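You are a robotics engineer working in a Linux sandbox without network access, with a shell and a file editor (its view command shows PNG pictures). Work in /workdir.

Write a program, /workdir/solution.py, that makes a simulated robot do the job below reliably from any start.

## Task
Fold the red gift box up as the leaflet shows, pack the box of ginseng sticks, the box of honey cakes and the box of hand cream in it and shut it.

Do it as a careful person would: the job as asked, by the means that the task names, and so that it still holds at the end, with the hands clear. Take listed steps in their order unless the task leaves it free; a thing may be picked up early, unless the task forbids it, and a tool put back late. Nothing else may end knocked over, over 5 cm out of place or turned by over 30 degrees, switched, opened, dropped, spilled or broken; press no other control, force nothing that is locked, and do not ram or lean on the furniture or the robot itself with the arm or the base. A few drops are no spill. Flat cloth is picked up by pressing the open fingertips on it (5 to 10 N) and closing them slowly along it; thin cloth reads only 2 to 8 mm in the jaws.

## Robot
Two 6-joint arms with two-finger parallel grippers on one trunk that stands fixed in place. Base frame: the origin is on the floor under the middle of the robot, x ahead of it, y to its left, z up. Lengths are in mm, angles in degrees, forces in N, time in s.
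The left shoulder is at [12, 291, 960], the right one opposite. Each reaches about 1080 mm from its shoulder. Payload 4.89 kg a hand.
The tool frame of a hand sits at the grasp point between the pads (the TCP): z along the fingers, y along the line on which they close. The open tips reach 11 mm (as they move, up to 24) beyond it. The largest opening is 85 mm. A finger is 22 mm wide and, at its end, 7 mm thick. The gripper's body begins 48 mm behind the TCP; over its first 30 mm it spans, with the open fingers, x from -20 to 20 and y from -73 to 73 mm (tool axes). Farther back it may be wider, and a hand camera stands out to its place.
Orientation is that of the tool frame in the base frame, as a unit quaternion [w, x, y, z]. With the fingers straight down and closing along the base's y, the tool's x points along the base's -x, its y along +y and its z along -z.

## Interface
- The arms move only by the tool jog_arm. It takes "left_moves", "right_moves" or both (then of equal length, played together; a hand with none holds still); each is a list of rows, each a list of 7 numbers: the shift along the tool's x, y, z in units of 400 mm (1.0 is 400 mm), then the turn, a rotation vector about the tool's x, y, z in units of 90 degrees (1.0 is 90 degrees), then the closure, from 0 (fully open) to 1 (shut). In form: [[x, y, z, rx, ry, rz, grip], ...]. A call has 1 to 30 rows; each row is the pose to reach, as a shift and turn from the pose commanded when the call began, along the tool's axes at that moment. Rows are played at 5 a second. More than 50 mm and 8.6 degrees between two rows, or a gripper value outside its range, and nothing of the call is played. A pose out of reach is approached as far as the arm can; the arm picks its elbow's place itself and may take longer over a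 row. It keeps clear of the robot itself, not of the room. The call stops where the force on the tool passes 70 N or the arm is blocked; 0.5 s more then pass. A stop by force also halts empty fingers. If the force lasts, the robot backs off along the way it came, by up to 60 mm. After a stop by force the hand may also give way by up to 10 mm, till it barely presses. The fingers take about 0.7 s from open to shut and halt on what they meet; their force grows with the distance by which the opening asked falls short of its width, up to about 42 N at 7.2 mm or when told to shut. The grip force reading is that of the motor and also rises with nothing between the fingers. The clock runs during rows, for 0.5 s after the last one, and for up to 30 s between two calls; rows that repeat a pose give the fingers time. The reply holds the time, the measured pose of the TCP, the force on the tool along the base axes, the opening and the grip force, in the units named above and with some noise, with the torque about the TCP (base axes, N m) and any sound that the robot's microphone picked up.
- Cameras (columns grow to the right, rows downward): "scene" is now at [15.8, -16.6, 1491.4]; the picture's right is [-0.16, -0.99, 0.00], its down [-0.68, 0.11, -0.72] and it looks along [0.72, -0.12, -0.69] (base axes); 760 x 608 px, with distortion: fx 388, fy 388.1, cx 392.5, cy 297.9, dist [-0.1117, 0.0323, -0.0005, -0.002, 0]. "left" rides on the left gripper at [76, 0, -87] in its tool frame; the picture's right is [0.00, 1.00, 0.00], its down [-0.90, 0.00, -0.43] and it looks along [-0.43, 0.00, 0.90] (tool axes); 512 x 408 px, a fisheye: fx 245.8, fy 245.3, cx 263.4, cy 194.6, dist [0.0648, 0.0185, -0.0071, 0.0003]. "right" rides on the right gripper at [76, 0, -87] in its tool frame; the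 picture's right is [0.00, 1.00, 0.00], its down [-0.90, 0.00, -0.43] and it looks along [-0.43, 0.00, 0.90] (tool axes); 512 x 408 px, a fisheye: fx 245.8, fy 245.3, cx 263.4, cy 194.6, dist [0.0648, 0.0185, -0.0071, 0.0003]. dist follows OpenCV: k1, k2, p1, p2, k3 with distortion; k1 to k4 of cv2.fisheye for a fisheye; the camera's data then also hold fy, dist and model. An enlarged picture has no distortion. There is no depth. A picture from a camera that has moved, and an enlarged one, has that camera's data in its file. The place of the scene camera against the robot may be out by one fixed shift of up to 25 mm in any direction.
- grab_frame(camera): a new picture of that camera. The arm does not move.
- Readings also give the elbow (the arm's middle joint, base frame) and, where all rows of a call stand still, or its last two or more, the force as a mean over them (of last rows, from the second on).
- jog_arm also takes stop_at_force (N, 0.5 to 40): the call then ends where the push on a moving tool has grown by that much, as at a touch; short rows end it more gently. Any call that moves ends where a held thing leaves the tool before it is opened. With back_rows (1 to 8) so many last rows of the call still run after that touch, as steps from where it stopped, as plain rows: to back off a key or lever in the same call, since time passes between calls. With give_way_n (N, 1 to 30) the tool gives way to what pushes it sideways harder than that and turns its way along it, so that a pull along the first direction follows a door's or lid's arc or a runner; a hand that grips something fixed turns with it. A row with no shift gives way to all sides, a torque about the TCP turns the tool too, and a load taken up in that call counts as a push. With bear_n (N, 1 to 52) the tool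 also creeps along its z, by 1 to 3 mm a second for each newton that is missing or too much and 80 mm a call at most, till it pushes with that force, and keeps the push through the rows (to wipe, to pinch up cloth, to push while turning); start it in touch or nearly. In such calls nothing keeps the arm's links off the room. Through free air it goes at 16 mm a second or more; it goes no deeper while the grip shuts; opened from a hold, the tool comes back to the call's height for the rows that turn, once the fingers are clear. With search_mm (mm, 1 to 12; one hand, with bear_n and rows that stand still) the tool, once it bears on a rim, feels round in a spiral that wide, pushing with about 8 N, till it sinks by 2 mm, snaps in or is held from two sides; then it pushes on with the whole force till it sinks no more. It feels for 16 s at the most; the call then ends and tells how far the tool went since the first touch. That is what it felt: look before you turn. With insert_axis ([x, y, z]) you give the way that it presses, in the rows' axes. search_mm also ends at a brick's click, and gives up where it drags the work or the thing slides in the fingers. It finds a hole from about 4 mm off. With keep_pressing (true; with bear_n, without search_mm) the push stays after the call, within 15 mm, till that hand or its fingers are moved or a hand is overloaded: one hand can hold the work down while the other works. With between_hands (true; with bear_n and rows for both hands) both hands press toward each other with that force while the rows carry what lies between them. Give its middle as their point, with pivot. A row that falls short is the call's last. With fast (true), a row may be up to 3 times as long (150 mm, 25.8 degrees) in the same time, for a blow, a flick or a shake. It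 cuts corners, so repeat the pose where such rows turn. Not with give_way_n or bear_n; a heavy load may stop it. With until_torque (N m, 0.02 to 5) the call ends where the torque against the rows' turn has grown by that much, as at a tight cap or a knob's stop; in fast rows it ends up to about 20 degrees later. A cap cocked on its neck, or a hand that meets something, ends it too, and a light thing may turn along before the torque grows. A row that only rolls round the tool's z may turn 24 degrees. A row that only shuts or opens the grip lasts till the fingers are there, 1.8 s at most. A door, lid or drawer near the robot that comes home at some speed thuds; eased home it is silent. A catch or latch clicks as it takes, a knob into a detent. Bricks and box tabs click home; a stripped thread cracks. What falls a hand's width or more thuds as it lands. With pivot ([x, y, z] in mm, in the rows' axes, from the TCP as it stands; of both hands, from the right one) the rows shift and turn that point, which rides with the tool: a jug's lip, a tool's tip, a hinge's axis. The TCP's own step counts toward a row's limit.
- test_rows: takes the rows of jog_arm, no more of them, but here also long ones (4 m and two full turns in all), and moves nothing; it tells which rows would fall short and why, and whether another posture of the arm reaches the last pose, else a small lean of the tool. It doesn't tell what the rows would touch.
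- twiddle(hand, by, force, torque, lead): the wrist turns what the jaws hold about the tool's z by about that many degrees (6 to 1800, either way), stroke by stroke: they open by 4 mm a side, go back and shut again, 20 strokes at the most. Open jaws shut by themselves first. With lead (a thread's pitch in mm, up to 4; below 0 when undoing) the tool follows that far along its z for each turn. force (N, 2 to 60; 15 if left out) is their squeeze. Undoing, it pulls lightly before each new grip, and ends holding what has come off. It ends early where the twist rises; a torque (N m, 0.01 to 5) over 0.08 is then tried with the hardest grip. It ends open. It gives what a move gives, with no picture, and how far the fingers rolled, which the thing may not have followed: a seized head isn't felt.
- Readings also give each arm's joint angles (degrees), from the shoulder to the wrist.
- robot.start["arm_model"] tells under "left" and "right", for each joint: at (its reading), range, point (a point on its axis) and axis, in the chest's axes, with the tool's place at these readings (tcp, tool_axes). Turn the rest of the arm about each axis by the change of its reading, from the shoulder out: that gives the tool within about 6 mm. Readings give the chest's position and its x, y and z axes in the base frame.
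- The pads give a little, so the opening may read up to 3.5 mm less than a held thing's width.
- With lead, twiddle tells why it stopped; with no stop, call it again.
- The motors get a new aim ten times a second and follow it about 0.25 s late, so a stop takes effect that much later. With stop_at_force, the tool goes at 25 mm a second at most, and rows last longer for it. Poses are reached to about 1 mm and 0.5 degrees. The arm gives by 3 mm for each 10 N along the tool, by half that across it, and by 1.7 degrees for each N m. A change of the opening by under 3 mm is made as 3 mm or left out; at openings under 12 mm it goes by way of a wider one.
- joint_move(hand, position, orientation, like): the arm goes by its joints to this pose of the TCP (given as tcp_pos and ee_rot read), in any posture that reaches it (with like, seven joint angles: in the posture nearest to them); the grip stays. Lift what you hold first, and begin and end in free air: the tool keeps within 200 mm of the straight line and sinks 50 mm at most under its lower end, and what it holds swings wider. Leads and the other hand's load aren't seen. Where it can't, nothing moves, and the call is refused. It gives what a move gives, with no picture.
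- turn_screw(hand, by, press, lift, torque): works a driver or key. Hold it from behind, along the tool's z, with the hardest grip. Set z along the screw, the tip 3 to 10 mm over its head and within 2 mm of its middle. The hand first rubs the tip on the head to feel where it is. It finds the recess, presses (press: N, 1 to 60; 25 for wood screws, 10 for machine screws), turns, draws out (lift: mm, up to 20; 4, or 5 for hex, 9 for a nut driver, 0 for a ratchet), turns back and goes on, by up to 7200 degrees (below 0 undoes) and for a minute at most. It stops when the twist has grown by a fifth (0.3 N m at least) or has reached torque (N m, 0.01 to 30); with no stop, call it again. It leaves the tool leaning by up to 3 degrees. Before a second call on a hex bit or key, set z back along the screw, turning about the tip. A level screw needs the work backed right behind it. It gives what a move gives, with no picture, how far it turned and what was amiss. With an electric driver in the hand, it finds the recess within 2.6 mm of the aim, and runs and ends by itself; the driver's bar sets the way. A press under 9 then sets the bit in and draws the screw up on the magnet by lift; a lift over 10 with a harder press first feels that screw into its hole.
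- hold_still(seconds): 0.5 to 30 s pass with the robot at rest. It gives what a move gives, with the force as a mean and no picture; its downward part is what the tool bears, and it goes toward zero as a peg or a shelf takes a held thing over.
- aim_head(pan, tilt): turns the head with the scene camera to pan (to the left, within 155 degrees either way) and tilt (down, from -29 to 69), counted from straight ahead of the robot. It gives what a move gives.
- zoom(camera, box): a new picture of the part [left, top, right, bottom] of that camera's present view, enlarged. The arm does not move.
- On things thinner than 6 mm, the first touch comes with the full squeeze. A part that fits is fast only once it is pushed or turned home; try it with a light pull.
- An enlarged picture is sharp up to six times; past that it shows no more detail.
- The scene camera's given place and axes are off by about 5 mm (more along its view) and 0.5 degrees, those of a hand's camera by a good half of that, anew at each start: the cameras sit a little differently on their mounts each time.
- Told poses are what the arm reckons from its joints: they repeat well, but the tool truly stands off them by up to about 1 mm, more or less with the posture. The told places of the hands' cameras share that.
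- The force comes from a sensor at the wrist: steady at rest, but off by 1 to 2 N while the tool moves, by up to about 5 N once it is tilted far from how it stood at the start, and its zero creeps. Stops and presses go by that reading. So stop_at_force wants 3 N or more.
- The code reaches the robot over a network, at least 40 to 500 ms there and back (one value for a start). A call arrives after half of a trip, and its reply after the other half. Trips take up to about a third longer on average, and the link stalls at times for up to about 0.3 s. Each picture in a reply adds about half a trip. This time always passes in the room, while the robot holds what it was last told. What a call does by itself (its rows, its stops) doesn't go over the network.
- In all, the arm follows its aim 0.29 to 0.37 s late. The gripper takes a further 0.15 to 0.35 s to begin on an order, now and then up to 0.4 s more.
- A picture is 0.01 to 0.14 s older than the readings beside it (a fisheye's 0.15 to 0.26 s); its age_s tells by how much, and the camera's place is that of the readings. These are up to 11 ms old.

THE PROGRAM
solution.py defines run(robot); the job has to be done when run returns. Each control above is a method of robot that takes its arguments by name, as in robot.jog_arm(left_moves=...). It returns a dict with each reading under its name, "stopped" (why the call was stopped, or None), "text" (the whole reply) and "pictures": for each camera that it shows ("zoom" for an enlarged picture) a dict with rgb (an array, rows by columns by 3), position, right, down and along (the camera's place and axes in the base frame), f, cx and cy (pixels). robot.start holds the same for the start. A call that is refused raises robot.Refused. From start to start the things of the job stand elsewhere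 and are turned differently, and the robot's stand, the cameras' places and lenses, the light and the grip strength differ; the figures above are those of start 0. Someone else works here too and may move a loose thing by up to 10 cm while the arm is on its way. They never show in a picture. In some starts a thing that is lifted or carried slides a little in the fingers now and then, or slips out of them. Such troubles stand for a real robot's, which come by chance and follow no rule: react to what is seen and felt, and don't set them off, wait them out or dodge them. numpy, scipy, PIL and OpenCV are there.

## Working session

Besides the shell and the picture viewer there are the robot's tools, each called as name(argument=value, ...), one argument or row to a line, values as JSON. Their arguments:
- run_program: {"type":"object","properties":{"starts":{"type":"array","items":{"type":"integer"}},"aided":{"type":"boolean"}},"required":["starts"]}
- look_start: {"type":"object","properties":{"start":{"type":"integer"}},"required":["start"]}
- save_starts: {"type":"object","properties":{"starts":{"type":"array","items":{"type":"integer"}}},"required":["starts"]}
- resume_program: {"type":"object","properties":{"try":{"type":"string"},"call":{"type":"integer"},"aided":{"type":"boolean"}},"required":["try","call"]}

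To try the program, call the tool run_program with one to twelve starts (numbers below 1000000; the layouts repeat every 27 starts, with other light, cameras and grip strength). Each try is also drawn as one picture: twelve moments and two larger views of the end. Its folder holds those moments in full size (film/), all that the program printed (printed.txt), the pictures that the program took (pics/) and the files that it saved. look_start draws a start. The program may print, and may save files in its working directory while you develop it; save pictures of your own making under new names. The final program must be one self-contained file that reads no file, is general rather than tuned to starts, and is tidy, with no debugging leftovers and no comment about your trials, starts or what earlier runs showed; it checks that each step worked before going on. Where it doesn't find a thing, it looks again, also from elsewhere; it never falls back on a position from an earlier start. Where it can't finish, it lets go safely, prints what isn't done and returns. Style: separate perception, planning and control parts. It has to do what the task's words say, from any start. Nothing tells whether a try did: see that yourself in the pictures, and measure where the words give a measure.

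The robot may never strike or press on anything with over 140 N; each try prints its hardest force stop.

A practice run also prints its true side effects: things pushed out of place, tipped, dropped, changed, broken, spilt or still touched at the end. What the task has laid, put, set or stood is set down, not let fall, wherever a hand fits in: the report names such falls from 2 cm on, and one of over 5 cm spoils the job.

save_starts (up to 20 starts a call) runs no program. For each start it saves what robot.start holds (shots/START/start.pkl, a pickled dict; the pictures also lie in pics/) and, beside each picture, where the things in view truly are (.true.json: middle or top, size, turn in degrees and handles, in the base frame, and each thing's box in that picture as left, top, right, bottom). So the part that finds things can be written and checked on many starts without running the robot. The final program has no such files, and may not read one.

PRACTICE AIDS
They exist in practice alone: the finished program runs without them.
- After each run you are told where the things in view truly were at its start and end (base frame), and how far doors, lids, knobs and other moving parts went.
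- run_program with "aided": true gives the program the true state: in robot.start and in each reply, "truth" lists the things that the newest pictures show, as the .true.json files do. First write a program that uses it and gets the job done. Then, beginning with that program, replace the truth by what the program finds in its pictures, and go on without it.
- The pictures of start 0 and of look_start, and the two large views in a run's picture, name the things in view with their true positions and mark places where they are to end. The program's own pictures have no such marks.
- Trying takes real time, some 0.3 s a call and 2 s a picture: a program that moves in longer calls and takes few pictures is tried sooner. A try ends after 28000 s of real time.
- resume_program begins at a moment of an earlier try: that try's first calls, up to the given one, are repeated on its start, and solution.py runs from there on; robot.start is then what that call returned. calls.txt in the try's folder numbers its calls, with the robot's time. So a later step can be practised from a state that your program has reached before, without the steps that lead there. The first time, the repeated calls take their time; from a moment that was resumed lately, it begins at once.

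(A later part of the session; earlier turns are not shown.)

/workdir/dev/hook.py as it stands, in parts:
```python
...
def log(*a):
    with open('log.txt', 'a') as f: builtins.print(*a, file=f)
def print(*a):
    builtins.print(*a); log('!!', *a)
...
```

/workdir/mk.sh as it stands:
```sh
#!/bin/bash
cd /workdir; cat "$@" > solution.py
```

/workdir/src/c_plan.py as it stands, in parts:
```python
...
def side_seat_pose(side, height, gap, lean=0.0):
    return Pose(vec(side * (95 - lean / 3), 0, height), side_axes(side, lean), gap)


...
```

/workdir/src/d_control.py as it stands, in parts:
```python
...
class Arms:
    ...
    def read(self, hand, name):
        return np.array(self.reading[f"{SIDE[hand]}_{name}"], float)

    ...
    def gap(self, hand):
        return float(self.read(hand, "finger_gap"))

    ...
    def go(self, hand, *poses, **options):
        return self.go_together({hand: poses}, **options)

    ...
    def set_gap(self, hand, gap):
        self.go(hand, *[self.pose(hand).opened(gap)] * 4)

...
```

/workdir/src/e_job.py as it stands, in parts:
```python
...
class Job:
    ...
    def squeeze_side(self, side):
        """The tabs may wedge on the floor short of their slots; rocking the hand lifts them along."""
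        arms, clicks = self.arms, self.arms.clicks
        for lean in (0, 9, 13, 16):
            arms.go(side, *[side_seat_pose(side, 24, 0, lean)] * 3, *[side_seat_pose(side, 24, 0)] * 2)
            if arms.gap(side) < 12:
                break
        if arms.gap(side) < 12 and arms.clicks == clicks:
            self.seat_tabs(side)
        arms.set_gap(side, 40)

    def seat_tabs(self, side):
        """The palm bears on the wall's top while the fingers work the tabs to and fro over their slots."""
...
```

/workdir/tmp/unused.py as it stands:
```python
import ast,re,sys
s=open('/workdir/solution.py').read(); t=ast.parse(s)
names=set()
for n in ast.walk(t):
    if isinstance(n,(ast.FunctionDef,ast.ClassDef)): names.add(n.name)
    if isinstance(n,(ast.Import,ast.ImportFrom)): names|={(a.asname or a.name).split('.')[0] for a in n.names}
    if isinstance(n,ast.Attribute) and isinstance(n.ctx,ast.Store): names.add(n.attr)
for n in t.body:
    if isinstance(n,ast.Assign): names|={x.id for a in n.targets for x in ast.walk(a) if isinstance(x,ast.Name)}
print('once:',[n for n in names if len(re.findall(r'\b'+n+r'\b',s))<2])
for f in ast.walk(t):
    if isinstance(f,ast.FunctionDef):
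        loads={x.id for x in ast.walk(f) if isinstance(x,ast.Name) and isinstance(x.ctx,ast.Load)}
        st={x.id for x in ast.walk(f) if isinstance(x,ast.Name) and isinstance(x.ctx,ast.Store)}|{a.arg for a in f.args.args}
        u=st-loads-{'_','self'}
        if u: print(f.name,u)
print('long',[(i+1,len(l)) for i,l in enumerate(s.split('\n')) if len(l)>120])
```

```bash
cd /workdir && cat runs/065*/log.txt | cut -c1-170
```

```text
RESUME (np.float64(-0.02), '/workdir/runs/060_start540002', 11)
== STEP 11 after call 185 t=390.4 real=1: lock the left inner wall
#186 bend_inner_wall:4 l[-116.9    2.   104.2] F[-1.5  2.1  0.8] g70 r[91.5  2.1  3.2] F[ 0.8 -1.  25.4] g58 | F=88 lfe=90 lbe=90 lo=89 ls=4 li=16 rfe=89 rbe=86 BOX[0.  1
#187 bend_inner_wall:8 l[-69.9   1.4  72.3] F[-1.1  2.4  2.3] g64 r[91.5  2.1  3.2] F[ 1.  -0.7 25.5] g58 | ls=28 li=62 
#188 bend_inner_wall:9 l[-93.6   0.3  22.7] F[ 5.4 -0.1  2.2] g11 r[91.6  2.1  3.2] F[ 1.  -0.3 25.4] g58 | ls=54 li=123 
#189 squeeze_side:4 l[-94.6   0.4  22.7] F[ 2.5 -1.3  0.3] g9 r[91.4  2.2  3.2] F[ 0.9 -0.7 25.5] g58 | ls=58 
#190 seat_tabs:3 l[-94.6   0.6  23.6] F[ 2.8  1.  -0.3] g14 r[91.4  2.2  3.1] F[ 1.  -0.6 25.5] g58 |  
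#191 seat_tabs:5 l[-94.2   0.8   8.4] F[ 3.5 -1.5 14.2] g13 r[91.5  2.2  3.2] F[ 1.2 -0.1 24.9] g58 | B=88 ls=69 li=109 
#192 seat_tabs:8 l[-94.7   0.9   8.3] F[ 1.3 -4.3 14.8] g9 r[91.5  2.2  3.2] F[ 0.9  0.2 24.9] g58 |  
#193 seat_tabs:9 l[-94.5   0.5   7.3] F[ 0.8 -1.3 12.3] g13 r[91.5  2.2  3.2] F[ 1.  -0.  25.1] g58 | ls=81 li=99  heard: click, click
#194 seat_tabs:5 l[-94.2   0.8   6.4] F[ 1.7 -3.5 24.2] g13 r[91.5  2.2  3.2] F[ 0.8  0.4 24.7] g58 | ls=87 li=94 
#195 seat_tabs:10 l[-95.1   0.1  23.5] F[ 0.5  0.7 -0.2] g13 r[91.4  2.2  3.1] F[ 0.9 -0.5 25.3] g58 |  
#196 squeeze_side:9 l[-95.4   0.9  23.9] F[0.4 0.5 0.2] g40 r[91.4  2.2  3.1] F[ 1.  -0.5 25.4] g58 |  
#197 tuck_side:14 l[-94.5  -9.7 119.7] F[ 0.3  0.5 -0.2] g40 r[91.4  2.2  3.2] F[ 1.1 -0.2 24.9] g58 |  
#198 tuck_side:15 l[-94.8 -10.2 119.5] F[ 0.4  0.2 -0.1] g0 r[91.4  2.2  3.1] F[ 1.  -0.5 25.4] g58 |  
#199 tuck_side:16 l[-95.    0.3  84.2] F[0.8 0.1 0.8] g0 r[91.5  2.2  3.1] F[ 1.1 -1.1 26. ] g58 |  
#200 tuck_side:17 l[-94.    0.6  78.2] F[ 1.2 -2.7 27.6] g0 r[91.5  2.2  3.2] F[ 0.9  0.9 24.4] g58 |  
#201 watch:1 r[91.5  2.2  3.1] F[ 1.7 -0.6 25.5] g58 |  
  LOOK#204 1.9s [582.8  53.8 724.3] -88.3 moved[0.2 2.5] sup[(162, 0), (61, 1), (174, 11)] lo=92 ERR[ 0.2  0.8 -0.7] y-0.3 
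== STEP 12 after call 204 t=430.4 real=108: raise the right outer wall
#205 lift_off:3 r[92.7 -3.4  4.7] F[0.6 1.3 2.1] g53 |  row 3 (right hand): the held thing left the tool; the commanded 
#206 recover_aims:3 r[92.8 -3.7  5.2] F[1.  0.3 1.5] g53 |  
#207 lift_off:3 r[90.9 -2.3  9.9] F[ 0.   0.1 -1. ] g53 |  
#208 lift_off:4 r[ 90.9  -2.4 129.5] F[ 0.   0.3 -1.2] g53 |  
#209 watch:1 |  
#210 come_over:3 l[-92.2  -2.3 130.1] F[-0.3  0.4  0.6] g53 |  
  LOOK#213 0.4s [582.1  54.2 724.3] -88.6 moved[-0.3 -0.7] sup[(76, 0), (195, 6), (205, 0)]  ERR[-0.2  0.1 -0.7] y0.4 ls+4
#214 press:3 l[-92.7  -2.7  11.1] F[0.5 0.5 0. ] g53 |  
#215 press:6 l[-92.1  -2.4   9.5] F[ 0.1 -6.7 30.4] g53 | ls=91 li=89 
#216 press:6 l[-92.   -2.7   9.4] F[-0.  -0.9 30.5] g53 |  
  LOOK#219 0.4s [582.4  54.1 724.3] -88.7 moved[0.1 0.3] sup[(25, 0), (180, 8), (201, 5)]  ERR[-0.1  0.4 -0.7] y0.3 
#220 bear_on_edge:3 l[-92.2  -3.2   9.3] F[ 1.3 -1.4 31. ] g53 r[242.7  -0.2 102.7] F[ 0.3 -0.7  0.4] g36 |  
#221 land:3 l[-92.1  -3.2   9.3] F[ 0.1 -0.8 30.4] g53 r[243.1  -0.8   6.3] F[0.1 0.3 0.1] g36 |  
#222 land:7 l[-92.1  -3.1   9.3] F[ 0.3 -0.4 30.2] g53 r[243.1  -0.3   3.3] F[-0.3 -0.1  4. ] g36 |  
#223 bear_on_edge:7 l[-92.   -3.1   9.3] F[ 0.2 -0.2 30.2] g53 r[233.7  -0.1   3.2] F[ 5.8 -0.6  4.5] g38 |  
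#224 bear_on_edge:7 l[-92.1  -3.1   9.3] F[-0.  -0.3 30.3] g53 r[233.3  -0.1   3.1] F[8.  0.6 4.4] g38 |  
#225 lift_side:5 l[-92.4  -3.1   9.3] F[-0.9 -0.5 30.6] g53 r[216.5  -1.4  64.6] F[2.2 1.  1.3] g37 | ro=13 rs=9 ri=12 
#226 lift_side:6 l[-92.4  -3.1   9.3] F[-1.  -0.6 30.2] g53 r[198.8  -2.1  55.3] F[2.5 1.9 1.8] g37 |  
#227 lift_side:7 l[-92.6  -3.    9.3] F[-1.8 -0.3 30.3] g53 r[ 59.5  -1.1 133.1] F[2.9 1.  1. ] g37 | rs=12 
#228 watch:1 l[-92.   -3.    9.3] F[-0.1  0.  30.3] g53 | rs=2 ri=5 
  LOOK#231 1.8s [582.4  54.4 724.3] -88.8 moved[-0.3 -0. ] sup[(27, 0), (107, 4), (200, 5)] ro=43 ERR[-0.4  0.4 -0.7] y0.2 
== STEP 13 after call 231 t=472.8 real=206: lock the right inner wall
#232 bend_inner_wall:4 l[-92.   -3.2   9.3] F[-0.7  0.  29.6] g53 r[115.6   2.4 103.7] F[2.1 2.  1.4] g70 | rbe=90 ro=90 rs=9 ri=10 
#233 bend_inner_wall:8 l[-91.6  -3.2   9.3] F[ 0.8  1.3 28.9] g53 r[69.   1.6 72.1] F[1.  0.9 2.4] g66 | rs=72 ri=16 
#234 bend_inner_wall:9 l[-91.7  -3.2   9.2] F[ 0.7  1.1 29.2] g53 r[88.   1.3 27.8] F[-12.8   1.3  10.6] g24 | rs=98 ri=64 
#235 squeeze_side:4 l[-91.6  -3.2   9.2] F[ 0.9  0.8 29.5] g53 r[88.3  1.3 27.8] F[-13.    1.6   8.1] g24 |  
#236 squeeze_side:4 l[-91.7  -3.2   9.3] F[ 0.7  1.1 29.7] g53 r[90.3  0.9 28.4] F[-7.2  1.4  8.9] g21 | rs=85 ri=82 
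#237 squeeze_side:4 l[-91.6  -3.2   9.2] F[ 0.8  0.7 29.6] g53 r[91.8  1.3 26.2] F[-3.4  3.   6.1] g17 | rs=75 ri=97 
#238 squeeze_side:4 l[-91.5  -3.2   9.2] F[ 0.6  0.4 30.2] g53 r[94.8  1.4 24.4] F[ 5.3 -0.   3.5] g10 | rs=70 ri=110 
#239 seat_tabs:3 l[-91.5  -3.2   9.2] F[ 0.5  0.3 29.7] g53 r[93.5  0.6 23.5] F[ 0.4 -0.1 -0.1] g14 | rs=78 ri=102 
#240 seat_tabs:5 l[-91.5  -3.2   9.2] F[ 0.6  1.1 29.2] g53 r[92.9  1.1  8.2] F[ 0.7 -1.7 11.6] g14 | rs=82 ri=98  heard: click, click
#241 seat_tabs:10 l[-91.5  -3.2   9.2] F[ 0.3  0.3 29.8] g53 r[93.6  0.8 23.3] F[ 0.2  0.2 -0.6] g14 |  
#242 squeeze_side:9 l[-91.5  -3.2   9.2] F[ 0.5  0.4 29.7] g53 r[93.6  0.3 23.6] F[ 0.1  0.2 -0.2] g40 |  
#243 tuck_side:14 l[-91.5  -3.2   9.2] F[ 0.6  1.2 29.2] g53 r[ 94.1 -10.5 119.1] F[ 0.   0.9 -0.6] g40 |  
#244 tuck_side:15 l[-91.5  -3.2   9.2] F[ 0.5  0.4 29.7] g53 r[ 94.   -9.3 119.4] F[-0.1  0.6 -0.6] g0 |  
#245 tuck_side:16 l[-91.5  -3.2   9.2] F[ 0.5 -0.2 30.1] g53 r[93.3 -0.1 83.2] F[-0.4  0.4 -0.1] g0 |  
#246 tuck_side:17 l[-91.5  -3.2   9.2] F[ 0.6  1.9 28.8] g53 r[92.4  0.4 78.5] F[ 0.  -4.2 26.6] g0 | rs=94 ri=86 
#247 watch:1 l[-91.4  -3.2   9.2] F[ 0.6  0.1 29.8] g53 |  
  LOOK#250 1.8s [582.6  54.2 724.3] -88.7 moved[0.2 0.2] sup[(30, 0), (142, 6), (141, 6)] ro=92 ERR[-0.2  0.6 -0.7] y0.3 ri+4
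!! Not done: pack the box of ginseng sticks; pack the box of honey cakes; pack the box of hand cream; turn in the right wing; turn in the left wing; crease the flap; shut
== END call 250 real=321
```

```bash
cd /workdir && rm -f runs/065*/state*.pkl && python3 - <<'E'
import glob,re,collections
c=collections.Counter()
for f in sorted(glob.glob('runs/0[45]*/log.txt')):
    L=open(f).read().split('\n'); seq=[]; out=[]
    for l in L:
        m=re.match(r'#\d+ squeeze_side:3 (.*)',l)
        if m:
            g=[int(x) for x in re.findall(r' g(\d+)',l)]; seq.append(min(g))
        elif seq and 'recover' not in l:
            out.append(seq); seq=[]
    if out: print(f[5:22],out)
E
```

```text
050_start215/log. [[24, 15, 10], [24, 17, 9]]
050_start217/log. [[24, 16, 9], [24, 18, 10]]
050_start218/log. [[24, 16, 9], [24, 10]]
050_start219/log. [[9], [24, 9]]
051_start205/log. [[24, 19, 15, 9], [24, 21, 18, 10]]
051_start206/log. [[24, 16, 9], [24, 16, 9]]
051_start220/log. [[24, 20, 10], [24, 20, 10]]
051_start222/log. [[9], [10]]
055_start1019/log [[24, 9], [10]]
055_start1020/log [[19, 9], [24, 16, 10]]
055_start1021/log [[24, 9], [24, 18, 9]]
055_start1057/log [[24, 19, 9], [24, 19, 15, 10, 10, 9]]
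```

```bash
cd /workdir && cat > dev/x.py <<'E'
STOP_AFTER = 13
def squeeze_side(self, side):
    arms, clicks = self.arms, self.arms.clicks
    for lean in (0, 19, 19, 19):
        arms.go(side, *[side_seat_pose(side, 24, 0, lean)] * 3)
        arms.go(side, *[side_seat_pose(side, 24, 0)] * 2)
        if arms.gap(side) < 12:
            break
    if arms.gap(side) < 12 and arms.clicks == clicks:
        self.seat_tabs(side)
    arms.set_gap(side, 40)
Job.squeeze_side = squeeze_side
E
./mk.sh src/*.py dev/hook.py dev/x.py; grep -B3 -A14 "squeeze_side:3.* g15" runs/055_start1057/log.txt | cut -c1-200 | tail -24
```

```text
#234 bend_inner_wall:9 l[-91.1  -2.7  10.4] F[ 1.6  0.6 30. ] g54 r[87.8 -0.4 28.1] F[-16.8   1.3   7.9] g24 | rs=98 ri=65 
#235 squeeze_side:3 l[-90.9  -2.7  10.4] F[ 1.8  0.9 30.2] g54 r[88.  -0.4 28.1] F[-14.9  -0.3   6. ] g24 |  
#236 squeeze_side:3 l[-90.8  -2.8  10.3] F[ 2.6  1.2 29.9] g54 r[90.3 -0.2 28.4] F[-8.5 -0.2  8.1] g19 | rs=82 ri=87 
#237 squeeze_side:3 l[-90.8  -2.8  10.3] F[ 2.5  1.3 29.8] g54 r[92.3  0.1 26.8] F[-2.8  0.6  5.2] g15 | rs=73 ri=100 
#238 squeeze_side:3 l[-91.1  -3.1  11. ] F[-0.3  1.   3.9] g54 r[94.8 -0.1 24.3] F[0.7 0.8 0.1] g10 | ri=107 row 7 (right hand): the held thing left the tool; the commanded 
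#239 squeeze_side:3 l[-90.9  -1.8  10.3] F[-0.5  0.3 32.6] g54 r[94.6 -0.2 24.3] F[ 0.7  0.8 -0.6] g10 |  
#240 recover_aims:3 l[-90.9  -2.   10.3] F[-0.2 -0.2 32.9] g54 r[94.6 -0.2 24.3] F[ 0.2  0.9 -0.3] g10 |  
#241 squeeze_side:3 l[-90.9  -2.   10.3] F[ 0.1  0.1 32.4] g54 r[94.7 -0.2 24.3] F[-3.1 -1.8  0.7] g9 |  
#242 squeeze_side:6 l[-90.9  -2.   10.3] F[-0.  -0.  32.9] g54 r[94.7  0.1 24.6] F[-0.1 -0.2  0.7] g40 | rs=77 ri=102 
#243 tuck_side:13 l[-90.8  -2.   10.3] F[-0.4  0.9 32.2] g54 r[ 95.2  -9.9 119.9] F[ 0.   0.5 -0.8] g40 |  
#244 tuck_side:14 l[-90.8  -2.   10.3] F[ 0.1 -0.  32.9] g54 r[ 95.3  -9.9 119.8] F[ 0.2  0.7 -0.9] g0 |  
#245 tuck_side:15 l[-90.8  -2.   10.3] F[ 0.3 -0.6 33.6] g54 r[95.4  0.1 84. ] F[-0.1  1.1 -0.3] g0 |  
#246 tuck_side:16 l[-90.8  -2.   10.3] F[ 0.5  1.2 32.3] g54 r[94.3  0.1 78. ] F[-0.7 -3.  22.8] g0 | rs=88 ri=92  heard: click, click
#247 watch:1 l[-90.6  -2.   10.3] F[-0.7  0.2 32.2] g54 |  
  LOOK#250 2.5s [582.2  56.3 724.2] -89.6 moved[0.7 0.1] sup[(63, 0), (221, 7), (111, 0)] ro=91 ERR[ 1.7  0.1 -0.8] y-0.6 F+15 ls-5 li+5
== STEP 14 after call 250 t=544.1 real=1244: pack the box of ginseng sticks
#251 lift_off:3 l[-92.5  -3.5  11.3] F[0.9 1.3 1.8] g54 |  
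#252 recover_aims:3 l[-92.5  -3.4  11.4] F[0.8 1.2 1.8] g54 |  
```

resume_program(
  try="060_start540002",
  call=185,
  aided=true,
)

```text
start 540002: the program ran to its end; ended at 520 s after 68 calls; force stops 0; side effects: gift box left roll is still touched; picture: runs/066_start540002/film.png
truly, at the start (base frame, mm): red gift box middle [718.0, -179.0, 726.0], turned -15.0 degrees; box of ginseng sticks middle [954.0, -453.0, 737.0], turned -36.0 degrees; red gift box inside top [719.0, -175.0, 728.0], turned -15.0 degrees; box of honey cakes middle [1008.0, -378.0, 737.0], turned -36.0 degrees; box of hand cream middle [1062.0, -304.0, 737.0], turned -36.0 degrees; red gift box left lid wing middle [656.0, 35.0, 726.0], turned to 0.0 degrees (shut 90.0, open 0.0); red gift box left back ear middle [625.0, -56.0, 726.0], turned to 0.0 degrees (shut 90.0, open 0.0); red gift box left front ear middle [576.0, -240.0, 726.0], turned to -0.0 degrees (shut 90.0, open 0.0); red gift box left inner wall middle [508.0, -124.0, 726.0], turned to 0.0 degrees (shut 90.0, open 0.0); red gift box left wall top middle [547.0, -134.0, 726.0], turned to 0.0 degrees (shut 90.0, open 0.0); red gift box left outer wall middle [586.0, -145.0, 726.0], turned to -0.0 degrees (shut 90.0, open 0.0); red gift box lid middle [767.0, 6.0, 726.0], turned to -0.0 degrees (shut 90.0, open 0.0); red gift box back wall middle [743.0, -86.0, 726.0], turned to -0.0 degrees (shut 90.0, open 0.0); red gift box front wall middle [693.0, -272.0, 726.0], turned to 0.0 degrees (shut 90.0, open 0.0); red gift box tuck flap middle [790.0, 94.0, 726.0], turned to -0.0 degrees (shut 90.0, open 0.0); red gift box right lid wing middle [878.0, -24.0, 726.0], turned to 0.0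 degrees (shut 90.0, open 0.0)
truly, at the end (base frame, mm): red gift box middle [582.0, 54.0, 727.0], turned -89.0 degrees; box of ginseng sticks middle [954.0, -453.0, 737.0], turned -36.0 degrees; red gift box inside top [586.0, 54.0, 728.0], turned -89.0 degrees; box of honey cakes middle [1008.0, -378.0, 737.0], turned -36.0 degrees; box of hand cream middle [1062.0, -304.0, 737.0], turned -36.0 degrees; red gift box left inner wall middle [580.0, 146.0, 764.0], turned to 87.4 degrees (shut 90.0, open 0.0); red gift box left outer wall middle [580.0, 152.0, 764.0], turned to 90.3 degrees (shut 90.0, open 0.0); red gift box left front ear middle [547.0, 149.0, 763.0], turned to 90.0 degrees (shut 90.0, open 0.0); red gift box left wall top middle [580.0, 149.0, 801.0], turned to 93.0 degrees (shut 90.0, open 0.0); red gift box front wall middle [522.0, 53.0, 764.0], turned to 89.4 degrees (shut 90.0, open 0.0); red gift box back wall middle [641.0, 56.0, 764.0], turned to 89.4 degrees (shut 90.0, open 0.0); red gift box left lid wing middle [639.0, 171.0, 859.0], turned to 1.2 degrees (shut 90.0, open 0.0); red gift box lid middle [642.0, 56.0, 859.0], turned to 0.3 degrees (shut 90.0, open 0.0); red gift box right inner wall middle [584.0, -37.0, 764.0], turned to 86.3 degrees (shut 90.0, open 0.0); red gift box right front ear middle [551.0, -41.0, 763.0], turned to 89.5 degrees (shut 90.0, open 0.0); red gift box right back ear middle [617.0, -40.0, 763.0], turned to 89.5 degrees (shut 90.0, open 0.0)
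truly, parts that move: red gift box left lid wing turns from 90 (shut) to 0 (open) degrees: 0 at the start, 0 to 1.4 on the way, 1.2 at the end; red gift box left back ear turns from 90 (shut) to 0 (open) degrees: 0 at the start, 0 to 90.1 on the way, 90 at the end; red gift box left front ear turns from 90 (shut) to 0 (open) degrees: -0 at the start, -0 to 90.1 on the way, 90 at the end; red gift box left inner wall turns from 90 (shut) to 0 (open) degrees: 0 at the start, 0 to 123 on the way, 87.4 at the end; red gift box left wall top turns from 90 (shut) to 0 (open) degrees: 0 at the start, 0 to 93 on the way, 93 at the end; red gift box left outer wall turns from 90 (shut) to 0 (open) degrees: -0 at the start, -0 to 90.4 on the way, 90.3 at the end; red gift box lid turns from 90 (shut) to 0 (open) degrees: -0 at the start, -0 to 0.3 on the way, 0.3 at the end; red gift box back wall turns from 90 (shut) to 0 (open) degrees: -0 at the start, -0 to 89.4 on the way, 89.4 at the end
Not done: pack the box of ginseng sticks; pack the box of honey cakes; pack the box of hand cream; turn in the right wing; turn in the left wing; crease the flap; shut the lid
```

```bash
cd /workdir && cat runs/066*/log.txt | cut -c1-170 | sed -n '/STEP 13/,$p'; rm -f runs/066*/state*.pkl
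```

```text
== STEP 13 after call 232 t=473.7 real=193: lock the right inner wall
#233 bend_inner_wall:4 l[-91.9  -2.5   9.5] F[-0.5  0.4 29.4] g53 r[115.5   2.3 103.7] F[2.5 1.1 2. ] g70 | rbe=90 ro=90 rs=8 ri=11 
#234 bend_inner_wall:8 l[-91.5  -2.5   9.5] F[ 0.4  0.1 29.4] g53 r[68.3  1.  71.1] F[1.  1.8 2.2] g64 | rs=71 ri=18 
#235 bend_inner_wall:9 l[-91.5  -2.5   9.5] F[ 0.9  0.8 29.2] g53 r[87.8  1.  27.5] F[-12.5   1.4  11. ] g25 | rs=98 ri=65 
#236 squeeze_side:3 l[-91.4  -2.5   9.5] F[ 1.   0.7 29.3] g53 r[88.   0.9 27.4] F[-12.5   2.2   8.7] g24 |  
#237 squeeze_side:4 l[-91.4  -2.5   9.5] F[ 1.1  0.7 29.3] g53 r[88.1  0.9 27.4] F[-12.2   2.1   8.8] g24 |  
#238 squeeze_side:3 l[-91.3  -2.5   9.5] F[ 0.9  0.7 29.1] g53 r[88.9  0.9 27.6] F[ 3.8  0.8 12.9] g23 | rs=77 ri=94 
#239 squeeze_side:4 l[-91.3  -2.5   9.5] F[ 0.7  0.8 29.4] g53 r[93.7  1.  25.2] F[2.9 0.7 3.6] g12 | rs=69 ri=107 
#240 squeeze_side:3 l[-91.2  -2.5   9.5] F[ 0.5  0.5 29.2] g53 r[89.4  1.  27.1] F[ 3.   0.8 11.3] g23 |  
#241 squeeze_side:4 l[-91.3  -2.5   9.5] F[ 0.8 -0.  29.5] g53 r[94.9  1.3 24. ] F[4.7 0.3 4.7] g10 |  
#242 seat_tabs:3 l[-91.3  -2.5   9.5] F[ 0.6  0.1 29.5] g53 r[93.1  0.4 23.5] F[0.5 0.3 0. ] g13 | rs=77 ri=102 
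#243 seat_tabs:5 l[-91.3  -2.6   9.5] F[ 0.8  0.8 28.9] g53 r[92.9  0.7  8.3] F[ 1.1 -1.5 12. ] g14 | rs=80 ri=99  heard: click, click
#244 seat_tabs:10 l[-91.4  -2.5   9.5] F[ 0.3  0.6 29.3] g53 r[93.5  0.3 23.4] F[ 0.2  0.6 -0.8] g13 |  
#245 squeeze_side:9 l[-91.4  -2.5   9.5] F[ 0.6  0.2 29.5] g53 r[93.3  0.9 23.4] F[-0.1  0.5 -0.6] g40 |  
#246 tuck_side:14 l[-91.3  -2.5   9.5] F[ 0.3  0.5 29.5] g53 r[ 94.1  -9.5 119.4] F[ 0.1  0.4 -1.1] g40 |  
#247 tuck_side:15 l[-91.4  -2.5   9.5] F[ 0.6  0.2 29.5] g53 r[ 93.9 -10.  119. ] F[-0.1  0.5 -0.9] g0 |  
#248 tuck_side:16 l[-91.3  -2.5   9.5] F[ 0.5  0.1 29.3] g53 r[93.4  0.4 83.2] F[-0.2  0.3  0. ] g0 |  
#249 tuck_side:17 l[-91.4  -2.6   9.5] F[ 0.8  1.9 28.4] g53 r[92.3  0.3 78.3] F[ 0.2 -3.8 26.6] g0 | rs=94 ri=86 
#250 watch:1 l[-91.2  -2.5   9.4] F[ 0.1 -0.4 30.1] g53 |  
  LOOK#253 1.7s [582.5  54.1 724.3] -88.7 moved[0.2 0.2] sup[(28, 0), (141, 5), (140, 7)] ro=92 ERR[-0.1  0.5 -0.7] y0.3 
!! Not done: pack the box of ginseng sticks; pack the box of honey cakes; pack the box of hand cream; turn in the right wing; turn in the left wing; crease the flap; shut
== END call 253 real=298
```

```bash
cd /workdir && sed -i 's/for lean in (0, 9, 13, 16):/for lean in (0, 9, 13, 16, 19, 19, 19):/' src/e_job.py && ./mk.sh src/*.py && python3 tmp/unused.py && python3 dev/dry.py 3 2>&1 | tail -3; cp solution.py bak/solution067.py; mkdir -p bak/src067 && cp src/*.py bak/src067/; diff bak/solution056.py solution.py
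```

```text
once: ['run']
long []
18 turn in the left wing 192 461s
19 crease the flap 204 496s
20 shut the lid 210 520s
1570c1570
<         self.confirm(outer, 90, 83, low=30)
---
>         self.confirm(outer, 90, 83, low=30, high=90)
1585,1587c1585,1588
<         for lean in (0, 9, 13, 16):
<             self.arms.go(side, *[side_seat_pose(side, 24, 0, lean)] * 3, *[side_seat_pose(side, 24, 0)] * 2)
<             if self.arms.gap(side) < 12:
---
>         arms, clicks = self.arms, self.arms.clicks
>         for lean in (0, 9, 13, 16, 19, 19, 19):
>             arms.go(side, *[side_seat_pose(side, 24, 0, lean)] * 3, *[side_seat_pose(side, 24, 0)] * 2)
>             if arms.gap(side) < 12:
1589c1590,1604
<         self.arms.set_gap(side, 40)
---
>         if arms.gap(side) < 12 and arms.clicks == clicks:
>             self.seat_tabs(side)
>         arms.set_gap(side, 40)
> 
>     def seat_tabs(self, side):
>         """The palm bears on the wall's top while the fingers work the tabs to and fro over their slots."""
>         arms, clicks = self.arms, self.arms.clicks
>         arms.set_gap(side, 13)
>         for height in (3, -3, -3, -5):
>             arms.go(side, side_seat_pose(side, height, 13), step=3)
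>             if arms.clicks > clicks:
>                 break
>             arms.set_gap(side, 0)
>             arms.set_gap(side, 13)
>         arms.go(side, side_seat_pose(side, 24, 13), step=5)
```

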